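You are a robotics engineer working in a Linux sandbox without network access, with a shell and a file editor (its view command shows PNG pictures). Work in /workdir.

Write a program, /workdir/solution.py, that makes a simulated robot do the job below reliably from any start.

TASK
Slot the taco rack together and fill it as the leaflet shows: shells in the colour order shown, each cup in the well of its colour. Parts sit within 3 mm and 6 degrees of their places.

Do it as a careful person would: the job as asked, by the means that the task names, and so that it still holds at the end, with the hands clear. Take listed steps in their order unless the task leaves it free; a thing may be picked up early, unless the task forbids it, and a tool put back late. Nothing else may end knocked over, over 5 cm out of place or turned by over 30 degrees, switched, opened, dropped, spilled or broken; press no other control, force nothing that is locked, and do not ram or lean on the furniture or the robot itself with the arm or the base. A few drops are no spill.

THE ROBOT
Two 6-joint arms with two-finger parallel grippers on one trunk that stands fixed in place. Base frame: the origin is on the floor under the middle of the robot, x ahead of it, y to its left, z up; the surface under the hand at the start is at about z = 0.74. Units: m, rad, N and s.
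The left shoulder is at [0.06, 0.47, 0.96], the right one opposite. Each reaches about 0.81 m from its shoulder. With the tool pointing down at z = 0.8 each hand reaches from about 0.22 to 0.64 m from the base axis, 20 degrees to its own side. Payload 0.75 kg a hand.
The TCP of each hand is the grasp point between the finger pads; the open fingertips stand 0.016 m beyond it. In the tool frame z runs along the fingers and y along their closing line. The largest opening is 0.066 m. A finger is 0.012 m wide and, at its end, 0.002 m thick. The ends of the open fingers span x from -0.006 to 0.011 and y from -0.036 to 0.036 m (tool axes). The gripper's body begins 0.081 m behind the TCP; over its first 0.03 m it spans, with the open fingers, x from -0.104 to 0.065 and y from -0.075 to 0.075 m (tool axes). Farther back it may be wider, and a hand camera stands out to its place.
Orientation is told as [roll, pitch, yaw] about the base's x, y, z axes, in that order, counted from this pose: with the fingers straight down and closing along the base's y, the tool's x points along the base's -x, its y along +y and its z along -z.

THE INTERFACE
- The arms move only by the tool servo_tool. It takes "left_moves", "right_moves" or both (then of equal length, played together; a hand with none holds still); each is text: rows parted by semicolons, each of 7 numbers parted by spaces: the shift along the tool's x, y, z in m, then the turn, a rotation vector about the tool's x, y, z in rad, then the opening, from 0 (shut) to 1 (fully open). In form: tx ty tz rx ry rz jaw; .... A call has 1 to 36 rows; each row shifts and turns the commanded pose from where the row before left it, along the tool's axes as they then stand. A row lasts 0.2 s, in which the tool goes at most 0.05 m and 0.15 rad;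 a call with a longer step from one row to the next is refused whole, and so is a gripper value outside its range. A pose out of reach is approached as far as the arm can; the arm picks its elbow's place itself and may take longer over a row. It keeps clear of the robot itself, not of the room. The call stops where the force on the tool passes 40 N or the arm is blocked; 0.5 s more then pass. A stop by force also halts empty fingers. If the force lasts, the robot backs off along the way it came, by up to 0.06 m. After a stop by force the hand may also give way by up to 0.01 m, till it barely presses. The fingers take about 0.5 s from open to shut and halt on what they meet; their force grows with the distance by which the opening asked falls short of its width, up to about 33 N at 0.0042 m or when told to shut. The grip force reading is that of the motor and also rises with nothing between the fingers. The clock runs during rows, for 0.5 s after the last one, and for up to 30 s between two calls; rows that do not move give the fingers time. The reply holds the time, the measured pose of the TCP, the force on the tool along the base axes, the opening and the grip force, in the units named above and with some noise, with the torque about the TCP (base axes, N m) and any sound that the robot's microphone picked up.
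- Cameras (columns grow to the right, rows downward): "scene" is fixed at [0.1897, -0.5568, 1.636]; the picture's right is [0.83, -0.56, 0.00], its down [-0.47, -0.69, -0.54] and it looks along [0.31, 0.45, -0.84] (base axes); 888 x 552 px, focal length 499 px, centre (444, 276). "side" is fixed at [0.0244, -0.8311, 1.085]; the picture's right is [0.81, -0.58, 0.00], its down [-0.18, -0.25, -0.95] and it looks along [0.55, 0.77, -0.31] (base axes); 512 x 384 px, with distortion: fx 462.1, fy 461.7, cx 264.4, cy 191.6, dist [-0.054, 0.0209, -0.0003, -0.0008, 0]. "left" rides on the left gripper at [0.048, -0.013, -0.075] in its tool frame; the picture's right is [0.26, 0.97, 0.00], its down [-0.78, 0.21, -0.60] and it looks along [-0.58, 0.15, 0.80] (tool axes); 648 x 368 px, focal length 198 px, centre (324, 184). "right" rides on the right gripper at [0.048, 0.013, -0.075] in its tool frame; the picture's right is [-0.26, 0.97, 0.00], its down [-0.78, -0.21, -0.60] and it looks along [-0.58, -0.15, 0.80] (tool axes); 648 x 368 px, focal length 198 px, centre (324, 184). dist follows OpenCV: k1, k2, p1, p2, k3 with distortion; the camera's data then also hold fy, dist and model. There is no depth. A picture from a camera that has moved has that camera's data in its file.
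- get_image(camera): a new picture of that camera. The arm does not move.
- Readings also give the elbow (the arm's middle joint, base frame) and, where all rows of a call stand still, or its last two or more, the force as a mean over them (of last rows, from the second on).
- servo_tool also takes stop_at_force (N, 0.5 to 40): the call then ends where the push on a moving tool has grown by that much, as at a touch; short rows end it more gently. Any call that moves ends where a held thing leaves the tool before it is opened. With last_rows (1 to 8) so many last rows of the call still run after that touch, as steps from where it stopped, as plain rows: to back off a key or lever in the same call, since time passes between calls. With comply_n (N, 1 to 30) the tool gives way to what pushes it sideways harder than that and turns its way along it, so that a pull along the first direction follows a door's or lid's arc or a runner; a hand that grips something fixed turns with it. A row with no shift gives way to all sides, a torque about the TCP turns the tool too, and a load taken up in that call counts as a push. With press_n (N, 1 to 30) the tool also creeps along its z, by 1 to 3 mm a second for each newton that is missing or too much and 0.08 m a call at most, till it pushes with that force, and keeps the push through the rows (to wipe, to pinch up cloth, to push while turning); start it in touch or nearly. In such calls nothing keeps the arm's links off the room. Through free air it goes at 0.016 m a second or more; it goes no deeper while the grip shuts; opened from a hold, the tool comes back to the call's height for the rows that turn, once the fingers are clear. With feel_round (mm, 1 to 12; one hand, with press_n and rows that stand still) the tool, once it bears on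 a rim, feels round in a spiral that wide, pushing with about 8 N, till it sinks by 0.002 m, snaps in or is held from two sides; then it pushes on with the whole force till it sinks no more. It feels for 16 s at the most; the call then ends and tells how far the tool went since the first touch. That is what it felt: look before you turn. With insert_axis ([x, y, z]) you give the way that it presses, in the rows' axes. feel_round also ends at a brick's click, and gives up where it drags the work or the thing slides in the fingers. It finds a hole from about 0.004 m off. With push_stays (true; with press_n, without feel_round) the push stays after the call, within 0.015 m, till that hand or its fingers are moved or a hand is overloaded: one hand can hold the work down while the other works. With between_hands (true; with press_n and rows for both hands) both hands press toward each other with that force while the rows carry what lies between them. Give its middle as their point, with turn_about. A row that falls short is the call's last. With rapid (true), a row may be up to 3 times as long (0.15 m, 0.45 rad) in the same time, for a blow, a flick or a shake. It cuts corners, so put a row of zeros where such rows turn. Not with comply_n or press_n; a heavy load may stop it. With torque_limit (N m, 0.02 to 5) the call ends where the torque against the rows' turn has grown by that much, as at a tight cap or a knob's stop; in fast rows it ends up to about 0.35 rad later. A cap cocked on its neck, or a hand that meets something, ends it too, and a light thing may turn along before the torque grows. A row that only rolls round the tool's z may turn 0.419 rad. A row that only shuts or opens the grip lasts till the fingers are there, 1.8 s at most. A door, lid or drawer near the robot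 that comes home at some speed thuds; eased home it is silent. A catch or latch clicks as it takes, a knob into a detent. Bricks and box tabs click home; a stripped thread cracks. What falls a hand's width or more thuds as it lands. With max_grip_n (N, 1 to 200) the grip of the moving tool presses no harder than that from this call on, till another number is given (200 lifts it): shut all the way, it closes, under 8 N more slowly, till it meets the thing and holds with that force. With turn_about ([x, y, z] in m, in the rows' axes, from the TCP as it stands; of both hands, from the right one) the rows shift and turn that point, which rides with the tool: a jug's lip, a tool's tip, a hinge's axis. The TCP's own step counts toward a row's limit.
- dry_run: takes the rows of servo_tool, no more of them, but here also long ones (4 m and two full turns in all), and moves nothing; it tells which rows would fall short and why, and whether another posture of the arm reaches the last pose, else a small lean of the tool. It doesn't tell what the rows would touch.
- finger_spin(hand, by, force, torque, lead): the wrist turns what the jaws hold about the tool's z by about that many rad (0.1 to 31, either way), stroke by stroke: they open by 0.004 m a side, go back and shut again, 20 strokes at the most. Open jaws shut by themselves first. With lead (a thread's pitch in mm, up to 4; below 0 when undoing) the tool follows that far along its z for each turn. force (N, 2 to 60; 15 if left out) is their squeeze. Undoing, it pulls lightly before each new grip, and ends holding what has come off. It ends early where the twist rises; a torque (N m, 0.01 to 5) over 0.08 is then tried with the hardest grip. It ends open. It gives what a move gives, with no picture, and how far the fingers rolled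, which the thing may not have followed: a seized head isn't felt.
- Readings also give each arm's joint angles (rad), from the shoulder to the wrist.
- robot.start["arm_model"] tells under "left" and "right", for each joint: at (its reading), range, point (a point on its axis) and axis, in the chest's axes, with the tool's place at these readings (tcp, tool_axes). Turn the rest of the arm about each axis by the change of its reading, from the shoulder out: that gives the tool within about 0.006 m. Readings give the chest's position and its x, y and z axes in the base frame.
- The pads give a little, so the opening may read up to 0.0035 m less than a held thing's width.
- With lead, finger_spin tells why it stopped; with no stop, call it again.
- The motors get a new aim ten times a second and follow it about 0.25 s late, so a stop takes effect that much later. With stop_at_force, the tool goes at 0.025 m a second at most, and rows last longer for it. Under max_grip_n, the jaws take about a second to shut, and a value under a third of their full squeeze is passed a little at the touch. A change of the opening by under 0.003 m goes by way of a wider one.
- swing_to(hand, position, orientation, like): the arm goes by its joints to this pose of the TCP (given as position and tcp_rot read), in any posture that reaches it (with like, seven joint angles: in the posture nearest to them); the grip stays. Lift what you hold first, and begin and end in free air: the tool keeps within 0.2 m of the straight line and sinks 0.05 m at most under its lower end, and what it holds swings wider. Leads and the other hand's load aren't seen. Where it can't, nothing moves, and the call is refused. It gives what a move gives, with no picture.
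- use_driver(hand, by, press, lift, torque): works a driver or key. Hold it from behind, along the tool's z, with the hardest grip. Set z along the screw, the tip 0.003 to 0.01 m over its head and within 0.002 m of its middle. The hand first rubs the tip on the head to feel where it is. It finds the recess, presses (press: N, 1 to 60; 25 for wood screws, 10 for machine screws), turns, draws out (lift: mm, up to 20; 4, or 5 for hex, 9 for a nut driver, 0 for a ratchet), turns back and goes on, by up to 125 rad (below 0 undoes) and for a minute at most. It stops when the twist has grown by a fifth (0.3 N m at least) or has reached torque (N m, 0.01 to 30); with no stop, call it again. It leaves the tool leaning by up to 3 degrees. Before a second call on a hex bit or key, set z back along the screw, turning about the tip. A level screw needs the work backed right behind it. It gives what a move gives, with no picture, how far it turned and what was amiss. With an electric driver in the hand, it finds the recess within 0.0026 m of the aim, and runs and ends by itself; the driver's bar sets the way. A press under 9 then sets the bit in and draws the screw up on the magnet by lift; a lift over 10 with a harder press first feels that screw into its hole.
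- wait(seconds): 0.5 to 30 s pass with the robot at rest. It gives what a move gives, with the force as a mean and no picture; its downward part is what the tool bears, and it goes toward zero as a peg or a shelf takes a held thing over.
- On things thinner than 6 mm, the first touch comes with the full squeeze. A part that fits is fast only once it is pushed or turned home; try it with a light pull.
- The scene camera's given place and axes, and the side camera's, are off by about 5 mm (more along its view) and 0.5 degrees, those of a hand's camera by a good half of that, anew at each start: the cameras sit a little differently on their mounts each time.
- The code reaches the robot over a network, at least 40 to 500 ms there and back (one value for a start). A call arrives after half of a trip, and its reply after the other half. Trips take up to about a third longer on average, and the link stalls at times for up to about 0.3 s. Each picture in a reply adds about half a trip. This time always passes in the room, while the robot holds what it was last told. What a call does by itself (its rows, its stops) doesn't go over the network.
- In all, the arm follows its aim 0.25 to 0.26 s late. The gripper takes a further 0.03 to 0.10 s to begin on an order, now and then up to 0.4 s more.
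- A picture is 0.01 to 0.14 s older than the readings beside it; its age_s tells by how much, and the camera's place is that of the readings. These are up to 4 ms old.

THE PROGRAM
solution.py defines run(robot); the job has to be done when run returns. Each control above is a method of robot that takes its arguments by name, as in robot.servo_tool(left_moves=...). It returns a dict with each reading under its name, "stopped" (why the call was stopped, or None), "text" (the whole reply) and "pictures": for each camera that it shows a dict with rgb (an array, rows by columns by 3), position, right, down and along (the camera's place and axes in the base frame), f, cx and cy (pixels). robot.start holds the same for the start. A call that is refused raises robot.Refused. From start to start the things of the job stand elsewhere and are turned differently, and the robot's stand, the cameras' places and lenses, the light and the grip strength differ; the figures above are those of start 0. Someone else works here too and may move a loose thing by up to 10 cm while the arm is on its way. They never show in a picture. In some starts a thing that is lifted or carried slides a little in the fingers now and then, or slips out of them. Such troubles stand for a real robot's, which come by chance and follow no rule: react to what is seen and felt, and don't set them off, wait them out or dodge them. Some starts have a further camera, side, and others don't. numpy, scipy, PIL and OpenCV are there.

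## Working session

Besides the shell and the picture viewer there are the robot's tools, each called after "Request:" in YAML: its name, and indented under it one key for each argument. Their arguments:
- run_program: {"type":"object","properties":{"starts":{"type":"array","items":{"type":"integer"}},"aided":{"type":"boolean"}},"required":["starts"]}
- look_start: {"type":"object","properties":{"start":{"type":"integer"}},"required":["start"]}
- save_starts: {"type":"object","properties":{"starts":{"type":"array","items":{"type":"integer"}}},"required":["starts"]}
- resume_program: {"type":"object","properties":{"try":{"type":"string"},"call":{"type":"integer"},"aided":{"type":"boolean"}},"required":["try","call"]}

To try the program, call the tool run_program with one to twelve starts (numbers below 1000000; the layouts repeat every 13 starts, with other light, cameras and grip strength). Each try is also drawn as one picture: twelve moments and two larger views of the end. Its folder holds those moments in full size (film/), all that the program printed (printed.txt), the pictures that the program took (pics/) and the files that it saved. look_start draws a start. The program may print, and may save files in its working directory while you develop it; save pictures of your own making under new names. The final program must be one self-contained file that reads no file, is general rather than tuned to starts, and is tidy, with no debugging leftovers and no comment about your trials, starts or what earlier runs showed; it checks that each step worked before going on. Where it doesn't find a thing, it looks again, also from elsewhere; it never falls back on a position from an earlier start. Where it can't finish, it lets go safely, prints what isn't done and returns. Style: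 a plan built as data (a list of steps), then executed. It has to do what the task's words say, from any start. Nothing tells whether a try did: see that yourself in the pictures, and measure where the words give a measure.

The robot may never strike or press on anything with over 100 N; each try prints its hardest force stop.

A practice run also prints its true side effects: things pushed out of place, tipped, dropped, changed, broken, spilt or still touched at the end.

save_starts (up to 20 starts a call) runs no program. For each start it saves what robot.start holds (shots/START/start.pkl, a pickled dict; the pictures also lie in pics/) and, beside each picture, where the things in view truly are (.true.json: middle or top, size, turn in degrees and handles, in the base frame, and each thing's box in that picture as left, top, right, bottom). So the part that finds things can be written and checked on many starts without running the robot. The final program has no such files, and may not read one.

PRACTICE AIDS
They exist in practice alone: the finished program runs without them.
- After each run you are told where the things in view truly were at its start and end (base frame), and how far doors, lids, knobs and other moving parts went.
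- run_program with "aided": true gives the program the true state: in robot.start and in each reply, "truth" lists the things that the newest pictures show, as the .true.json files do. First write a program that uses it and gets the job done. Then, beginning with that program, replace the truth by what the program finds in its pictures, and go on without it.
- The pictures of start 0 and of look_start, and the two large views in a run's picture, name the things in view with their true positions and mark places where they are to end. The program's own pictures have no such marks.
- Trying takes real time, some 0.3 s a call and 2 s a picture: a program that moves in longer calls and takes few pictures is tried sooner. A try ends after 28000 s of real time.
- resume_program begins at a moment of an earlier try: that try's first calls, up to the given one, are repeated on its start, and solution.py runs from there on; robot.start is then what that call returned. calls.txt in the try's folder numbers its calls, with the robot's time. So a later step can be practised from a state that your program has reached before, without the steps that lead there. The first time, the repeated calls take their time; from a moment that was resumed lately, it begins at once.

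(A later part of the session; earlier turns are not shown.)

```bash
cd /workdir/dev; wc -l src/*.py; cat src/h_bench.py
```

```text
   136 src/a_geo.py
   127 src/b_shape.py
   100 src/c_kit.py
   362 src/d_vision.py
   286 src/e_arm.py
   200 src/f_things.py
   244 src/g_plan.py
   305 src/h_bench.py
   416 src/i_job.py
  2176 total


# ---------------------------------------------------------------- knowing the table and moving over it

REGION = grid((0.17, 0.86), (-0.66, 0.5), 6 * MM)
BACKDROP = grid((0.55, 0.95), (-0.35, 0.4), 6 * MM)
PARKS = [(0.22, 0.42, 1.0), (0.24, 0.17, 1.04)]
SURE, LIKELY = 0.55, 0.38
ROUGHLY = np.array([7 * MM, 7 * MM, 0, 0, 0, 3 * DEG])
NEARLY = np.array([2 * MM, 2 * MM, 0, 0, 0, 0.8 * DEG])
LOOSE = np.array([2 * MM, 1.5 * MM, 1.5 * MM, 2 * DEG, 1.5 * DEG, 1 * DEG])


class Bench:
    """The arms and the things, with the means to look at them and to move among them."""

    def __init__(self, robot):
        self.robot = robot
        self.arms = {side: Arm(robot, side) for side in SHOULDERS}
        self.board, self.holder = Thing(BOARD_KIND), Thing(HOLDER_KIND)
        self.bystanders = [Thing(TURNTABLE_KIND), Thing(LEAFLET_KIND)]
        self.parts = [Thing(kind, frame((0, y, 6 * MM)), self.holder) for kind, y in HOLDER_STOCK]
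        self.parts += [Thing(kind) for kind in LOOSE_STOCK]
        self.things = [self.board, self.holder, *self.bystanders, *self.parts]
        self.scene_pose = camera_pose(robot.start['pictures']['scene'])
        self.scene, self.decoys, self.filled = None, [], {}

    def other(self, arm):
        return next(other for other in self.arms.values() if other is not arm)

    def load(self, arm):
        return next((thing for thing in self.parts if thing.bearer is arm), None)

    def bodies(self, *without):
        return [thing.body for thing in self.things if thing not in without]

    def group(self, root):
        """The things that rest on a thing, with itself."""
        return [thing for thing in self.things if thing.root is root]

    def outline(self, root):
        return [(thing.kind.shape, inverse(root.pose) @ thing.pose) for thing in self.group(root)]

    # ------------------------------------------------------------ moving

    def missing(self):
        return [thing for thing in self.things if thing.lost and thing not in self.bystanders]

    def way_to(self, arm, goal, bodies=()):
        """A clear way for a hand, or None; and points on the hand and on its load."""
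        load, points = self.load(arm), hand_points(max(arm.width, arm.jaw * OPEN))
        if load:
            points = np.vstack([points, carry(load.place, load.kind.points)])
        floor = [(PALM_FLOOR[0], raised(SAME, 0.06))] if self.missing() else []
        routes = [route] if load and load.kind.stands else [route, joint_route]
        return clear_way(arm.side, arm.goal, goal, points, [*FURNITURE, *floor, *self.bodies(load), *bodies], routes), points

    def in_the_way(self, other, poses, points):
        """Whether an arm comes near the points on their way through the poses, and nearer than it is at first."""
        rooms = clearance(carry(np.array(poses), points), other.bodies)
        return rooms.min() < min(0.025, rooms[0] - 2 * MM)

    def travel(self, arm, goal, then=()):
        """Take a hand to a pose through free air; the other arm makes room for that, and for the poses after it."""
        way, points = self.way_to(arm, goal)
        if way is None and not self.load(arm):
            self.park(arm)
            way, points = self.way_to(arm, goal)
        if way is None:
            raise Trouble(f'the {arm.side} arm has no clear way')
        other = self.other(arm)
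        if self.in_the_way(other, [*way, *then], points) and not self.load(other):
            self.park(other)
        arm.follow(way)

    def park(self, arm, spot=PARKS[0]):
        goal = pointing(np.multiply(spot, (1, arm.sign, 1)), 0)
        if arm.on_track and norm(gap(arm.goal, goal)) < 0.01:
            return
        way = arm.on_track and (self.way_to(arm, goal, self.other(arm).bodies)[0] or self.way_to(arm, goal)[0])
        if way:
            arm.follow(way)
        else:
            self.lift_clear(arm)
            arm.swing(goal)

    def lift_clear(self, arm, height=0.15):
        rise = TABLE + height - carry(arm.goal, TIP)[2]
        if rise > 0:
            arm.shift(within_reach(arm.side, raised(arm.goal, rise)), 0.015)

    def clear_viewpoints(self, arm, tools, bodies=()):
        """(cost, tool) of those viewpoints that the arm can take with room to spare, the easiest first."""
        bodies = [*FURNITURE, *self.bodies(), *bodies]
        costs = strain(arm.side, tools) + 4 * np.linalg.norm(tools[:, :3, 3] - arm.goal[:3, 3], axis=1)
        able = np.isfinite(costs)
        costs[able] += crowding(clearance(carry(tools[able], hand_points(OPEN)), bodies), 0.025, 0.045)
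        return [(costs[index], tools[index]) for index in np.argsort(costs) if np.isfinite(costs[index])]

    def doubt(self, arm, tool, thing, pose):
        """How far (in mm, squared) the ends of a thing at a pose might be off on the board, once seen from a tool pose."""
        view, shape, others = arm.view_from(tool), thing.kind.shape, self.bodies(thing, self.board) + self.other(arm).bodies
        view.tie_to(self.board.pose, foresee(view, BOARD, self.board.pose, self.board_slack(arm), [*others, (shape, pose)]).slack)
        slack = freedom(pose, pose, LOOSE)
        fit = weighed(view, pose, slack, foresee(view, shape, pose, np.c_[slack, view.slack_at(pose)], others))
        return np.sum((fit.slack.T * np.repeat([1, shape.radius / 2], 3) / MM) ** 2)

    def watch(self, arm, thing, pose, bodies=()):
        """Put a hand where its camera best sees a thing at a pose, and the board; tells whether there is such a place."""
        tools = viewpoints(arm, carry(pose, thing.kind.middle), (0.2, 0.24, 0.29), range(-60, 61, 30), (22, 32, 45, 60, 72), (12, 24))
        clear = self.clear_viewpoints(arm, np.array([*tools, arm.goal]), [*bodies, *self.other(arm).bodies])
        options = [(cost + 10 * self.doubt(arm, tool, thing, pose), tool) for cost, tool in clear[:300]]
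        tried = []
        for _, tool in sorted(options, key=lambda option: option[0])[:16]:
            if len(tried) < 2 and all(norm(gap(tool, other)[:3]) > 0.06 for other in tried):
                arm.set_jaws(OPEN, wait=False)
                way, points = self.way_to(arm, tool)
                if way and not self.in_the_way(self.other(arm), way, points):
                    arm.follow(way)
                    tried.append(tool)
                    if self.anchor(arm, arm.look()):
                        break
        return bool(tried)

    # ------------------------------------------------------------ finding things

    def overview(self, data=None):
        data = data or self.robot.get_image(camera='scene')['pictures']['scene']
        arms = [body for arm in self.arms.values() for body in arm.bodies]
        self.scene = Picture(data, self.scene_pose, Picture(data, self.scene_pose, blockers=arms).table_gain(), arms)
        return self.scene

    def candidates(self, picture, thing, region=REGION):
        """(merit, pose) of the places where a picture may show a thing that stands on the table."""
        kind = thing.kind
        others = [other.body for other in self.things if not other.root.lost and other.root is not thing]
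        whole_turn = (0, 2 * np.pi / len(kind.twins))
        yaws, region = {LEAFLET_KIND: ((-0.3, 0.3), BACKDROP), TURNTABLE_KIND: ((0, 0.01), region)}.get(kind, (whole_turn, region))
        found = spot(picture, self.outline(thing), [(STANDING, yaws)], kind.key, region, others, 5 if kind.stands else 3)
        if len(kind.twins) > 2:
            ring = at_height(circle(0.040), 0.03)
            found = [(merit * (1 - excess(lookup(picture.tone('wood'), picture.project(carry(pose, ring))).mean(), 0.4, 0.6)), pose)
                     for merit, pose in found]
        return [(merit, level(pose)) for merit, pose in found]

    def vacant(self, thing, pose):
        """Whether a thing could stand at a pose: no other is known there, and it was not looked for there in vain."""
        core = carry(pose, at_height((np.vstack([thing.kind.sole, thing.kind.middle]) + thing.kind.middle)[:, :2] / 2, 0.01))
        known = [other.body for other in self.things if not other.root.lost and other.root is not thing]
        in_vain = sum(kind is thing.kind and norm(gap(place, pose)[:2]) < 0.03 for kind, place in self.decoys)
        return clearance(core, known) > 0 and in_vain < 2

    def outlooks(self):
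        """Pictures of the table, from ever more places."""
        for park in PARKS:
            for arm in self.arms.values():
                self.park(arm, park)
            yield self.overview()
        for arm in self.arms.values():
            self.park(arm)
        for arm, (x, y, heading) in itertools.product(self.arms.values(), ((0.42, 0.36, 0), (0.33, 0.14, -0.6))):
            if not self.load(arm):
                arm.set_jaws(OPEN, wait=False)
                self.travel(arm, pointing((x, y * arm.sign, 0.98), heading * arm.sign, 40 * DEG))
                yield arm.look()

    def survey(self, needed=None):
        """Look for the things whose places are not known, until those that are needed are found."""
        needed, seen = needed or self.missing(), {thing.kind: [] for thing in self.things if thing.lost}
        if not any(thing.lost for thing in needed):
            return
        for count, picture in enumerate(self.outlooks()):
            for kind, found in seen.items():
                missing = [thing for thing in self.things if thing.lost and thing.kind is kind]
                if missing:
                    found += self.candidates(picture, missing[0])
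                for thing in missing:
                    merit, pose = max((place for place in found if self.vacant(thing, place[1])),
                                      key=lambda place: place[0], default=(0, None))
                    if merit > (SURE if count < 2 and thing in self.parts else LIKELY):
                        thing.place, thing.lost = pose, False
            if not any(thing.lost for thing in needed):
                return
        self.decoys.clear()
        raise Trouble('not found: ' + ', '.join(thing.kind.name for thing in needed if thing.lost))

    def fit_near(self, arm, picture, thing, guess, sizes, wobble=1.0):
        """(merit, fit) of a standing thing, with all that rests on it, near a guess in a hand's picture."""
        parts, others = self.outline(thing), self.bodies(*self.group(thing)) + self.other(arm).bodies
        slack = np.c_[freedom(guess, guess, sizes), arm.wobble(guess, wobble)]
        fit = locate(picture, parts, guess, slack, others)
        return np.sqrt(fit.support * likeness(picture, parts, fit.pose, others)), fit

    def sight(self, arm, picture, thing, sizes, wobble=1.0):
        """Place a standing thing by a hand's picture, which is searched if the thing isn't where it was."""
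        last = level(thing.pose)
        merit, fit = self.fit_near(arm, picture, thing, last, sizes, wobble)
        if merit < SURE:
            nearby = REGION[np.linalg.norm(REGION - carry(last, thing.kind.key[1])[:2], axis=1) < 0.15]
            guesses = [pose for _, pose in self.candidates(picture, thing, nearby) if self.vacant(thing, pose)]
            fits = [self.fit_near(arm, picture, thing, guess, ROUGHLY, wobble) for guess in guesses]
            merit, fit = max([(merit, fit), *fits], key=lambda option: option[0])
        if merit < LIKELY:
            thing.lost = True
            self.decoys.append((thing.kind, last))
            raise Trouble(f'the {thing.kind.name} is not where it was')
        thing.place = fit.pose
        return gap(last, fit.pose)

    # ------------------------------------------------------------ measuring

    def board_slack(self, arm):
        return np.c_[freedom(self.board.pose, self.board.pose, NEARLY), arm.wobble(self.board.pose, 1.5)]

    def anchor(self, arm, picture):
        """The fit of the board, with the rack once that stands, to a hand's picture; None where that shows too little."""
        rack = RACK_SEATS if all(seat.name in self.filled for seat in RACK_SEATS) else []
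        parts = [(BOARD, SAME), *((seat.kind.shape, seat.place) for seat in rack)]
        others = self.bodies(self.board, *(self.filled[seat.name] for seat in rack)) + self.other(arm).bodies
        fit = locate(picture, parts, level(self.board.pose), self.board_slack(arm), others)
        return fit if fit.support > 0.55 and fit.count > 25 else None

    def pictures_of_rack(self, arms):
        """A picture from each hand, placed so that all agree on the board as the last one sees it."""
        pictures = [arm.look() for arm in arms]
        fits = [self.anchor(arm, picture) for arm, picture in zip(arms, pictures)]
        if fits[-1]:
            self.board.place = fits[-1].pose
        elif len(arms) > 1 and not any(fits) and norm(self.sight(arms[0], pictures[0], self.board, ROUGHLY)[:2]) > 0.01:
            raise Trouble('the board has been moved')
        for arm, picture, fit in zip(arms, pictures, fits):
            picture.blockers += self.other(arm).bodies
            picture.pose = self.board.pose @ inverse(fit.pose) @ picture.pose if fit else picture.pose
            picture.tie_to(self.board.pose, fit.slack if fit else self.board_slack(arm))
        return pictures

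    def measure(self, thing, pictures, slack):
        """Place a part by pictures; returns the fit, with its support in the first, which is to be the most telling."""
        def fit_to(picture, pose, slack):
            fit = locate(picture, [(thing.kind.shape, SAME)], pose, np.c_[slack, picture.slack_at(pose)],
                         self.bodies(thing), thing.kind.reach)
            return weighed(picture, pose, slack, fit._replace(support=fit.support * (fit.count > 15)))

        best = fit_to(pictures[0], thing.pose, slack)
        if best.support < 0.65:
            best = max(best, fit_to(pictures[0], thing.pose, 3 * slack), key=lambda fit: fit.support)
        if best.support > LIKELY:
            for picture in pictures[1:]:
                fit = fit_to(picture, best.pose, best.slack)
                best = fit._replace(support=best.support) if fit.support > LIKELY else best
            thing.put(best.pose, thing.bearer)
        return best

    # ------------------------------------------------------------ calibration

    def calibration_views(self, arm):
        """Five poses that show the board, as unlike in their joint angles as can be had with ease."""
        tools = np.vstack([viewpoints(arm, carry(self.board.pose, (x, 0, BOARD_TOP)), (0.22, 0.28), (-30, 0, 30))
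                           for x in (-0.08, 0.08)])
        tools = tools[carry(tools, hand_points(OPEN))[..., 2].min(1) > TABLE + 0.085]
        costs, tools = map(np.array, zip(*self.clear_viewpoints(arm, tools)))
        joints, chosen = joints_for(arm.side, tools) * (3, 2, 2, 1, 1.5, 0.7), [costs.argmin()]
        while len(chosen) < 5:
            chosen.append((np.linalg.norm(joints[:, None] - joints[chosen], axis=2).min(1) - 0.15 * costs).argmax())
        return tools[chosen[:1] + sorted(chosen[1:], key=lambda index: joints[index, 5])]

    def calibrate_camera(self, arm):
        for spot in ((0.29, 0.22), (0.32, 0.38), (0.30, 0.06)):
            self.travel(arm, pointing((spot[0], spot[1] * arm.sign, 0.885), 0, -22 * DEG))
            pictures, widths = [], []
            for width in (OPEN / 2, OPEN):
                arm.set_jaws(width)
                pictures.append(arm.look())
                widths.append(arm.width)
            mount, support = find_mount(arm.side, pictures, widths)
            if support > 0.75:
                arm.mount = mount
                return
        raise Trouble(f'the {arm.side} camera does not show its fingers well')

    def calibrate(self):
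        """Find how the cameras sit and how far the joints' readings are off, from pictures of the board."""
        self.survey([self.board])
        seen_from_afar, sightings = self.board.pose, []
        for arm in self.arms.values():
            self.calibrate_camera(arm)
            for count, tool in enumerate(self.calibration_views(arm)):
                self.travel(arm, tool)
                board = self.board.pose
                self.sight(arm, arm.look(), self.board, ROUGHLY, wobble=(10, 6, 4, 3, 3)[count])
                sightings.append((arm.side, arm.joints, inverse(arm.pose) @ self.board.pose))
                offsets, self.board.place, misfits = find_offsets(sightings, level(board))
                for each in self.arms.values():
                    each.offsets, each.goal = offsets[each.side], tool_at(each.side, joints_for(each.side, each.goal)
                                                                          + offsets[each.side] - each.offsets)
            self.park(arm)
        if np.median(misfits.reshape(2, -1), axis=1).max() > 3:
            raise Trouble('the views of the board disagree')
        board, picture = self.board.pose, self.overview()
        slack = freedom(board, self.scene_pose, [8 * MM, 8 * MM, 15 * MM] + [0.7 * DEG] * 3)
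        fits = [refine(picture, [(BOARD, SAME)], board, slack, start) for start in
                (seen_from_afar, search(picture, [(BOARD, SAME)], board, slack))]
        self.scene_pose = board @ inverse(max(fits, key=lambda fit: fit.count).pose) @ self.scene_pose
        for thing in self.things:
            thing.lost = thing.bearer is None and thing is not self.board
```

```bash
cd /workdir/dev; cat src/i_job.py
```

```text
# ---------------------------------------------------------------- the job

SPOTS = grid((0.24, 0.5), (-0.42, 0.43), 0.025)
WIGGLE = np.array([(0, 1.5), (0, -1.5), (1.5, 0), (-1.5, 0), (0, 0)]) * MM
SEATED = np.array([2 * MM, 1 * MM, 0, 2 * DEG, 0, 1 * DEG])
MOST_ASKEW = 5.3 * DEG
MOST_ALLOWANCE = np.array([4, 1.2, 0]) * MM
AWKWARD = 12.0
ELBOW_ROOM = Shape(prism(circle(0.2, count=8), 0, 0.1))


class Job(Bench):
    """The steps of the job, and the ways of handling things that they are made of."""

    def open_seats(self):
        return [seat for seat in SEATS if seat.name not in self.filled]

    def spare_parts(self):
        return [thing for thing in self.parts if thing not in self.filled.values()]

    def left_in(self, seat):
        """The parts that were let go in a seat but are not known to sit well."""
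        return [thing for thing in self.spare_parts()
                if thing.kind is seat.kind and thing.bearer is self.board and norm(gap(thing.place, seat.place)[:2]) < 0.03]

    def racked(self):
        return [thing for thing in self.parts if thing.kind.cradle and thing.bearer is self.board]

    # ------------------------------------------------------------ taking and leaving

    def close_in(self, arm, thing, grip, jaws, top):
        """Bring the open fingers to a grip on a thing, looking at it from above and from just over its top."""
        root, tool = thing.root, thing.pose @ grip
        arm.set_jaws(OPEN, wait=False)
        self.travel(arm, within_reach(arm.side, raised(tool @ frame((0.02, 0, -0.04)), 0.06)), [tool])
        moved = self.sight(arm, arm.look(), root, ROUGHLY)
        if norm(moved[:2]) > 0.02 or abs(moved[5]) * (len(root.kind.twins) < 3) > 10 * DEG:
            raise Trouble(f'the {root.kind.name} has been moved')
        out = Z * (top + 0.012 - carry(grip, TIP)[2])
        arm.set_jaws(jaws, wait=False)
        for _ in range(3):
            above = frame(out) @ thing.pose @ grip
            arm.shift(above)
            picture = arm.look()
            moved = self.sight(arm, picture, root, NEARLY)
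            if norm(moved[:2]) > 0.02:
                raise Trouble(f'the {root.kind.name} has been moved')
            if thing is not root:
                self.measure(thing, [picture], freedom(thing.pose, thing.pose, [2 * MM, 0.7 * MM, 0.5 * MM, DEG, 0.3 * DEG, 0.3 * DEG]))
            if norm(moved[:2]) < 5 * MM:
                break
        tool = thing.pose @ grip
        arm.settle(frame(out) @ tool, 1.2 * MM)
        arm.shift(tool, 0.008)
        if norm(gap(arm.pose, tool)[:3]) > 8.5 * MM:
            arm.shift(frame(out) @ tool)
            raise Trouble(f'the fingers met something on the way to the {thing.kind.name}')

    def pick(self, thing, choice):
        arm, kind = self.arms[choice.side], thing.kind
        grip, jaws = (raised(choice.tool, 6 * MM), RACKED_JAWS) if thing in self.racked() else (choice.tool, kind.jaws)
        self.close_in(arm, thing, grip, jaws, 2 * kind.middle[2])
        arm.set_jaws(kind.cradle)
        if not kind.widths[0] < arm.width < kind.widths[1]:
            raise Trouble(f'the fingers missed the {kind.name}')
        thing.place, thing.bearer = inverse(kind.grips.held[choice.grip]), arm
        arm.shift(within_reach(arm.side, raised(arm.goal, 0.055 if kind.cradle else 0.04)), 0.01)
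        if not self.holds(arm, thing):
            raise Trouble(f'the {kind.name} did not come up')
        return arm

    def measure_load(self, arm, thing, pictures):
        thing.place = squared(thing.place)
        pads = frame(carry(arm.pose, TIP), thing.pose[:3, :3])
        play = freedom(thing.pose, pads, thing.kind.play * np.repeat([MM, DEG], 3))
        return self.measure(thing, pictures, np.c_[play, arm.wobble(thing.pose, 0.4), pictures[-1].slack_at(thing.pose)]).support

    def holds(self, arm, thing):
        """Whether the hand has the thing: the opening tells, but what hangs loosely must also be seen."""
        support = self.measure_load(arm, thing, [arm.look()])
        return thing.kind.widths[0] < arm.width < thing.kind.widths[1] and (support > LIKELY or not thing.kind.cradle)

    def grip_on(self, thing):
        """The tool's pose in a held thing's frame."""
        return inverse(thing.kind.landing(thing.bearer.goal @ thing.place)) @ thing.bearer.goal

    def best_twin(self, arm, thing, pose):
        """The pose, or its twin, at which the arm best leaves what it holds."""
        poses = pose @ thing.kind.twins
        costs = awkwardness(arm.side, poses @ self.grip_on(thing), thing.kind.release, self.surroundings(thing))
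        if np.isinf(costs.min()):
            costs = strain(arm.side, poses @ self.grip_on(thing), spare=0.5)
        if np.isinf(costs.min()):
            raise Trouble(f'the {arm.side} arm cannot leave the {thing.kind.name} there')
        return poses[costs.argmin()]

    def let_go(self, arm, thing, bearer):
        if not thing.kind.cradle:
            arm.relax()
        thing.put(thing.pose, bearer)
        for jaws, rise in ((thing.kind.release, 0.012), (thing.kind.jaws, 0.038)):
            arm.set_jaws(jaws)
            arm.shift(within_reach(arm.side, raised(arm.goal, rise)), 0.008)

    def put_down(self, arm, thing, pose):
        tool = self.best_twin(arm, thing, pose) @ self.grip_on(thing)
        self.travel(arm, within_reach(arm.side, raised(tool, 0.025)), [tool])
        arm.shift(raised(tool, -7 * MM if thing.kind.cradle else -3 * MM), 0.006)
        self.let_go(arm, thing, None)
        thing.place = level(thing.place)

    def tug(self, thing, side, tug):
        arm = self.arms[side]
        self.close_in(arm, thing, tug.way[0], tug.jaws, 2 * thing.kind.middle[2])
        arm.set_jaws(tug.closed)
        stops = [arm.goal, *(thing.pose @ tug.way[1:])]
        arm.follow([pose for a, b in zip(stops, stops[1:]) for pose in steady_line(a, b, 0.005)])
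        arm.set_jaws(tug.jaws)
        thing.place = level(thing.pose @ tug.after)
        arm.shift(within_reach(side, raised(arm.goal, 0.08)), 0.015)
        arm.set_jaws(OPEN)
        self.sight(arm, arm.look(), thing, ROUGHLY * 1.5)

    def free_poses(self, thing, reserved=()):
        """Poses at which a thing could stand on bare table, clear of the others and of the reserved bodies."""
        ring = np.vstack([circle(radius, count=12) for radius in (0.03, 0.06)])
        points = np.array([at_height(ring + spot, TABLE) for spot in SPOTS])
        bare = lookup(self.scene.tone('table'), self.scene.project(points)) > 0.3
        bare |= ~self.scene.shows(points.reshape(-1, 3)).reshape(bare.shape)
        yaws = np.arange(0, 2 * np.pi / len(thing.kind.twins), 15 * DEG)
        poses = flat(*SPOTS[bare.mean(1) > 0.85].T[..., None], TABLE, yaws).reshape(-1, 4, 4)
        return poses[clearance(carry(poses, thing.kind.points), [*self.bodies(thing), *reserved]) > 0.035]

    def surroundings(self, thing):
        """What the hand must keep clear of to take or leave a thing; shells in the rack leave each other just room."""
        return FURNITURE + self.bodies(thing, *(self.racked() if thing in self.racked() else ()))

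    def stop_over(self, thing, end, reserved=()):
        """(cost, spot) of the best place on the table for a thing on its way to a pose."""
        return best_stopover(thing.kind, thing.pose, end, self.free_poses(thing, reserved), self.surroundings(thing))

    def free_hand(self, arm):
        """Put what a hand holds down on the handiest bare spot."""
        thing = self.load(arm)
        poses = (self.free_poses(thing)[:, None] @ thing.kind.twins).reshape(-1, 4, 4)
        costs = awkwardness(arm.side, poses @ self.grip_on(thing), thing.kind.release, self.surroundings(thing))
        costs += 10 * np.linalg.norm(poses[:, :3, 3] - thing.pose[:3, 3], axis=1)
        if not np.isfinite(costs).any():
            raise Trouble(f'there is no room to put the {thing.kind.name} down')
        self.put_down(arm, thing, poses[costs.argmin()])

    def move(self, thing, spot):
        self.put_down(self.pick(thing, best_carry(thing.kind, thing.pose, spot, self.surroundings(thing))), thing, spot)

    def move_aside(self, thing, board, reserved):
        """Move a thing clear of the reserved bodies, best to where it is handy for its seat with the board at a pose."""
        for _ in range(4):
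            if not self.loosen(thing):
                break
        for end in (board @ seat_for(thing).place, None):
            spot = self.stop_over(thing, end, reserved)[1]
            if spot is not None:
                return self.move(thing, spot)
        raise Trouble(f'the {thing.kind.name} cannot be moved aside')

    def loosen(self, thing):
        """Tug at a shell that is hard to take, if that helps; tells whether it did."""
        now = handiness(thing, thing.pose, self.surroundings(thing))
        if not thing.kind.cradle or thing.bearer is not None or now < AWKWARD:
            return False
        cost, side, tug = best_tug(thing, self.surroundings(thing))
        if cost + PARKING_COST < now:
            self.tug(thing, side, tug)
        return cost + PARKING_COST < now

    def make_room(self, thing):
        """Move a loose thing away from one that can't be got at; tells whether there was one to move."""
        around = (ELBOW_ROOM, level(thing.pose))
        near = [other for other in self.spare_parts()
                if other.bearer is None and other is not thing and clearance(carry(other.pose, other.kind.points), [around]) < 0]
        for other in sorted(near, key=lambda other: norm(gap(other.pose, thing.pose)[:3])):
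            if self.loosen(other):
                return True
            if np.isfinite(handiness(other, other.pose, self.surroundings(other))):
                self.move_aside(other, self.board.pose, [around])
                return True
        return False

    # ------------------------------------------------------------ sliding the board

    def pull(self, haul):
        arm, (grip, jaws, _) = self.arms[haul.side], haul.pinch
        self.close_in(arm, self.board, grip, jaws, BOARD_TOP + 0.01)
        if norm(gap(self.board.pose, haul.way[0])[:2]) < 0.01:
            arm.set_jaws(0)
            if not 0.009 < arm.width < 0.032:
                raise Trouble('the fingers missed the board')
            if self.in_the_way(self.other(arm), haul.way @ grip, hand_points(jaws)):
                self.park(self.other(arm))
            for leg in np.array_split(haul.way[1:haul.steps + 1], (haul.steps + 3) // 4):
                board, hand = level(self.board.pose), arm.pose
                stops = [arm.goal] + [within_reach(arm.side, pose @ inverse(board) @ arm.goal) for pose in leg]
                arm.follow([pose for a, b in zip(stops, stops[1:]) for pose in steady_line(a, b, 0.009)])
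                self.board.place = level(arm.pose @ inverse(hand) @ board)
                self.sight(arm, arm.look(), self.board, NEARLY * (1, 1, 0, 0, 0, 4))
                if np.linalg.norm(carry(self.board.pose, BOARD.corners) - carry(leg[-1], BOARD.corners), axis=1).max() > 0.04:
                    break
            arm.relax()
            arm.set_jaws(jaws)
        arm.shift(within_reach(arm.side, raised(arm.goal, 0.08)))
        arm.set_jaws(OPEN)
        self.sight(arm, arm.look(), self.board, ROUGHLY)

    def haul(self, seats, worth):
        """Pull the board toward where the seats can be filled, if that saves enough; tells whether it did."""
        self.survey()
        later = [seat for seat in self.open_seats() if seat not in seats]
        haul = plan_haul(self.board, seats, later, self.spare_parts(), self.things, worth)
        if haul:
            hands = [body for pose in haul.way[:haul.steps + 1:2] for body in hand_bodies(OPEN, pose @ haul.pinch[0])]
            for thing in haul.in_the_way:
                self.move_aside(thing, haul.way[-1], [*hands, *((BOARD, pose) for pose in haul.way)])
            self.pull(haul)
        return bool(haul)

    def bring_board(self, seats):
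        """Slide the board to where the arms can fill the seats, first moving aside what stands in its way."""
        for worth in np.arange(1, 12, 1.5):
            if not self.haul(seats, worth):
                return

    # ------------------------------------------------------------ setting parts in

    def fetch(self, seat):
        """Take a part for a seat, by way of a stop on the table if that is much easier; returns the arm that has it."""
        for _ in range(10):
            end, kind = self.board.pose @ seat.place, seat.kind
            things = self.left_in(seat) or [thing for thing in self.spare_parts() if thing.kind is kind]
            ease, handiest = cheapest((handiness(thing, thing.pose, self.surroundings(thing)), thing) for thing in things)
            if ease > AWKWARD and any(self.loosen(thing) for thing in things):
                continue
            if np.isinf(ease):
                if handiest.bearer is self.board or not any(self.make_room(thing) for thing in things):
                    raise Trouble(f'no arm can get at the {kind.name}')
                continue
            choice, thing = min(((best_carry(kind, thing.pose, end, self.surroundings(thing)), thing) for thing in things),
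                                key=lambda option: option[0].cost)
            if choice.cost > PARKING_COST + 1 and kind.stands:
                cost, spot, other = cheapest((*self.stop_over(thing, end), thing) for thing in things)
                if cost + PARKING_COST < choice.cost:
                    self.move(other, spot)
                    continue
            if np.isfinite(choice.cost):
                return self.pick(thing, choice)
            if not self.haul([seat], worth=-np.inf):
                break
        raise Trouble(f'no arm can take a {kind.name} to its place')

    def check_load(self, arm, thing, watchers):
        """Measure where the held part is; returns its pose in the board's frame."""
        if self.measure_load(arm, thing, self.pictures_of_rack([*watchers, arm])) < LIKELY and not self.holds(arm, thing):
            raise Trouble(f'the {thing.kind.name} is not in the fingers')
        return inverse(self.board.pose) @ thing.pose

    def tool_for(self, thing, place):
        return self.board.pose @ place @ self.grip_on(thing)

    def line_up(self, arm, thing, watchers, place):
        self.check_load(arm, thing, watchers)
        for _ in range(3):
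            arm.settle(self.tool_for(thing, place), 0.7 * MM)
            seen = thing.kind.landing(self.check_load(arm, thing, watchers))
            miss = carry(inverse(place) @ seen, thing.kind.sole) - thing.kind.sole
            if abs(miss[:, :2]).max() < 1.3 * MM and (thing.kind.cradle or np.ptp(miss[:, 2]) < 3 * MM):
                return

    def lower(self, arm, thing, watchers, place):
        """Take a part down through its stages, wiggling it where it catches; tells whether it went all the way."""
        def sunk(stage):
            return thing.kind.height(inverse(place) @ self.check_load(arm, thing, watchers)) < stage.gate

        def go(offsets, pace):
            stops = [arm.goal] + [self.tool_for(thing, place @ offset) for offset in offsets]
            arm.follow([pose for a, b in zip(stops, stops[1:]) for pose in steady_line(a, b, pace)])

        for stage in thing.kind.stages:
            go(stage.way, 3 * MM)
            if not sunk(stage):
                sole = carry(inverse(self.board.pose @ place) @ thing.pose, thing.kind.sole)[:, 2].mean()
                go([frame((x, y, max(sole - 6 * MM, stage.way[-1][2, 3]))) for x, y in WIGGLE] + [stage.way[-1]], 1 * MM)
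                if not sunk(stage):
                    return False
        return True

    def set_in(self, arm, thing, seat):
        """Set the held part in its seat, with the other hand's camera watching, and let it go there."""
        kind = thing.kind
        place = inverse(self.board.pose) @ self.best_twin(arm, thing, self.board.pose @ seat.place)
        tools = [self.tool_for(thing, place @ offset) for offset in (raised(kind.hover, 0.015), SAME)]
        self.travel(arm, tools[0], tools)
        sweep = [body for tool in (tools[1], raised(tools[0], 0.03)) for body in hand_bodies(kind.release, tool)]
        watcher = self.other(arm)
        watchers = [watcher] if self.watch(watcher, thing, self.board.pose @ place @ between(SAME, kind.hover, 0.5), sweep) else []
        allowance = np.zeros(3)
        for leeway in np.array([0.65, 0.75, 0.85, 1, 1]) * kind.leeway:
            aim = place @ frame(allowance)
            self.line_up(arm, thing, watchers, aim @ kind.hover)
            if self.lower(arm, thing, watchers, aim):
                if not kind.cradle or self.sits(thing, seat, self.pictures_of_rack([*watchers, arm]), leeway):
                    self.let_go(arm, thing, self.board)
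                    return watchers
                miss = carry(inverse(self.board.pose @ place) @ thing.pose, kind.middle)
                allowance = np.clip(allowance - np.clip(0.6 * miss, -2 * MM, 2 * MM), -MOST_ALLOWANCE, MOST_ALLOWANCE)
            arm.shift(raised(arm.goal, kind.hover[2, 3] + 5 * MM), 0.008)
        raise Trouble(f'the {kind.name} would not go in')

    def sits(self, thing, seat, pictures, leeway=None):
        """Whether the pictures show a part down in its seat, and near enough to its middle."""
        kind, home = thing.kind, self.board.pose @ seat.place
        support = self.measure(thing, pictures, freedom(thing.pose, thing.pose @ frame(kind.middle), LOOSE)).support
        off = inverse(home) @ thing.pose
        if support < LIKELY or abs(kind.height(off)) > kind.stages[-1].gate or lean_of(off) > 2 * MOST_ASKEW:
            return False
        thing.put(home @ flat(*off[:2, 3], 0, yaw_of(off)), thing.bearer)
        doubt = norm(self.measure(thing, pictures, freedom(thing.pose, thing.pose, SEATED)).slack[:2])
        distance, angle = misplacement(kind, thing.pose, home)
        return np.hypot(distance, doubt) < (leeway or kind.leeway) and angle < MOST_ASKEW

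    def close_look(self, thing):
        """Pictures of a part on the board from both hands, each placed to see it well."""
        self.withdraw()
        watchers = [arm for arm in self.arms.values() if self.watch(arm, thing, thing.pose)]
        if not watchers:
            raise Trouble(f'no camera can be brought to the {thing.kind.name}')
        watchers.sort(key=lambda arm: -norm(gap(arm.pose, thing.pose)[:3]))
        return self.pictures_of_rack(watchers)

    def install(self, seat):
        """Fill a seat, unless a second look shows that the part that was left there sits well after all."""
        self.survey()
        for thing in self.left_in(seat):
            if self.sits(thing, seat, self.close_look(thing)):
                break
        else:
            arm = next((arm for arm in self.arms.values() if self.load(arm)), None) or self.fetch(seat)
            thing = self.load(arm)
            watchers = self.set_in(arm, thing, seat)
            if not self.sits(thing, seat, self.pictures_of_rack([*watchers, arm])):
                raise Trouble(f'the {thing.kind.name} does not sit well')
        self.filled[seat.name] = thing

    def review(self, seat):
        """Look at a part once more, and set it in again if it has shifted."""
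        thing = self.filled.get(seat.name)
        if not (thing and self.sits(thing, seat, self.close_look(thing), 1.2 * seat.kind.leeway)):
            self.filled.pop(seat.name, None)
            self.install(seat)

    def withdraw(self):
        for arm in self.arms.values():
            self.park(arm)

    def recover(self, afresh):
        """After trouble, get the hands into free air and put down what they hold; a plate only to start afresh."""
        for arm in self.arms.values():
            load = self.load(arm)
            if not load and arm.width < 0.058:
                arm.set_jaws(arm.width + 0.008)
            self.lift_clear(arm)
            if load and not self.holds(arm, load):
                load.put(level(load.pose), None)
                load.lost = True
            if not arm.on_track:
                arm.swing(arm.pose)
        for arm in self.arms.values():
            if self.load(arm) and (afresh or self.load(arm).kind.stands):
                self.free_hand(arm)


Step = namedtuple('Step', 'name action arguments', defaults=[()])
TRIES = 6
PLAN = [
    Step('calibrate on the board', Job.calibrate),
    Step('slide the board to where the rack can be built', Job.bring_board, (RACK_SEATS,)),
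    *(Step(f'set in {seat.name}', Job.install, (seat,)) for seat in RACK_SEATS),
    Step('slide the board to where the rack can be filled', Job.bring_board, (FILLING_SEATS,)),
    *(Step(f'set in {seat.name}', Job.install, (seat,)) for seat in FILLING_SEATS),
    *(Step(f'check {seat.name}', Job.review, (seat,)) for seat in FILLING_SEATS),
    Step('take the hands away', Job.withdraw),
]
GIVING_UP = Step('put everything down and take the hands away', Job.withdraw)


def carry_out(job, step, tries=range(TRIES)):
    """Do a step, trying again after trouble; tells whether it was done."""
    for attempt in tries:
        try:
            if attempt:
                job.recover(afresh=attempt >= TRIES - 2)
            step.action(job, *step.arguments)
            return True
        except (Trouble, job.robot.Refused) as trouble:
            print(f'{step.name}: {trouble}')
    return False


def run(robot):
    job = Job(robot)
    for index, step in enumerate(PLAN):
        if not carry_out(job, step):
            carry_out(job, GIVING_UP, range(TRIES, TRIES + 3))
            print('Not done: ' + '; '.join(step.name for step in PLAN[index:]))
            return
    print('The taco rack is built and filled.')
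```

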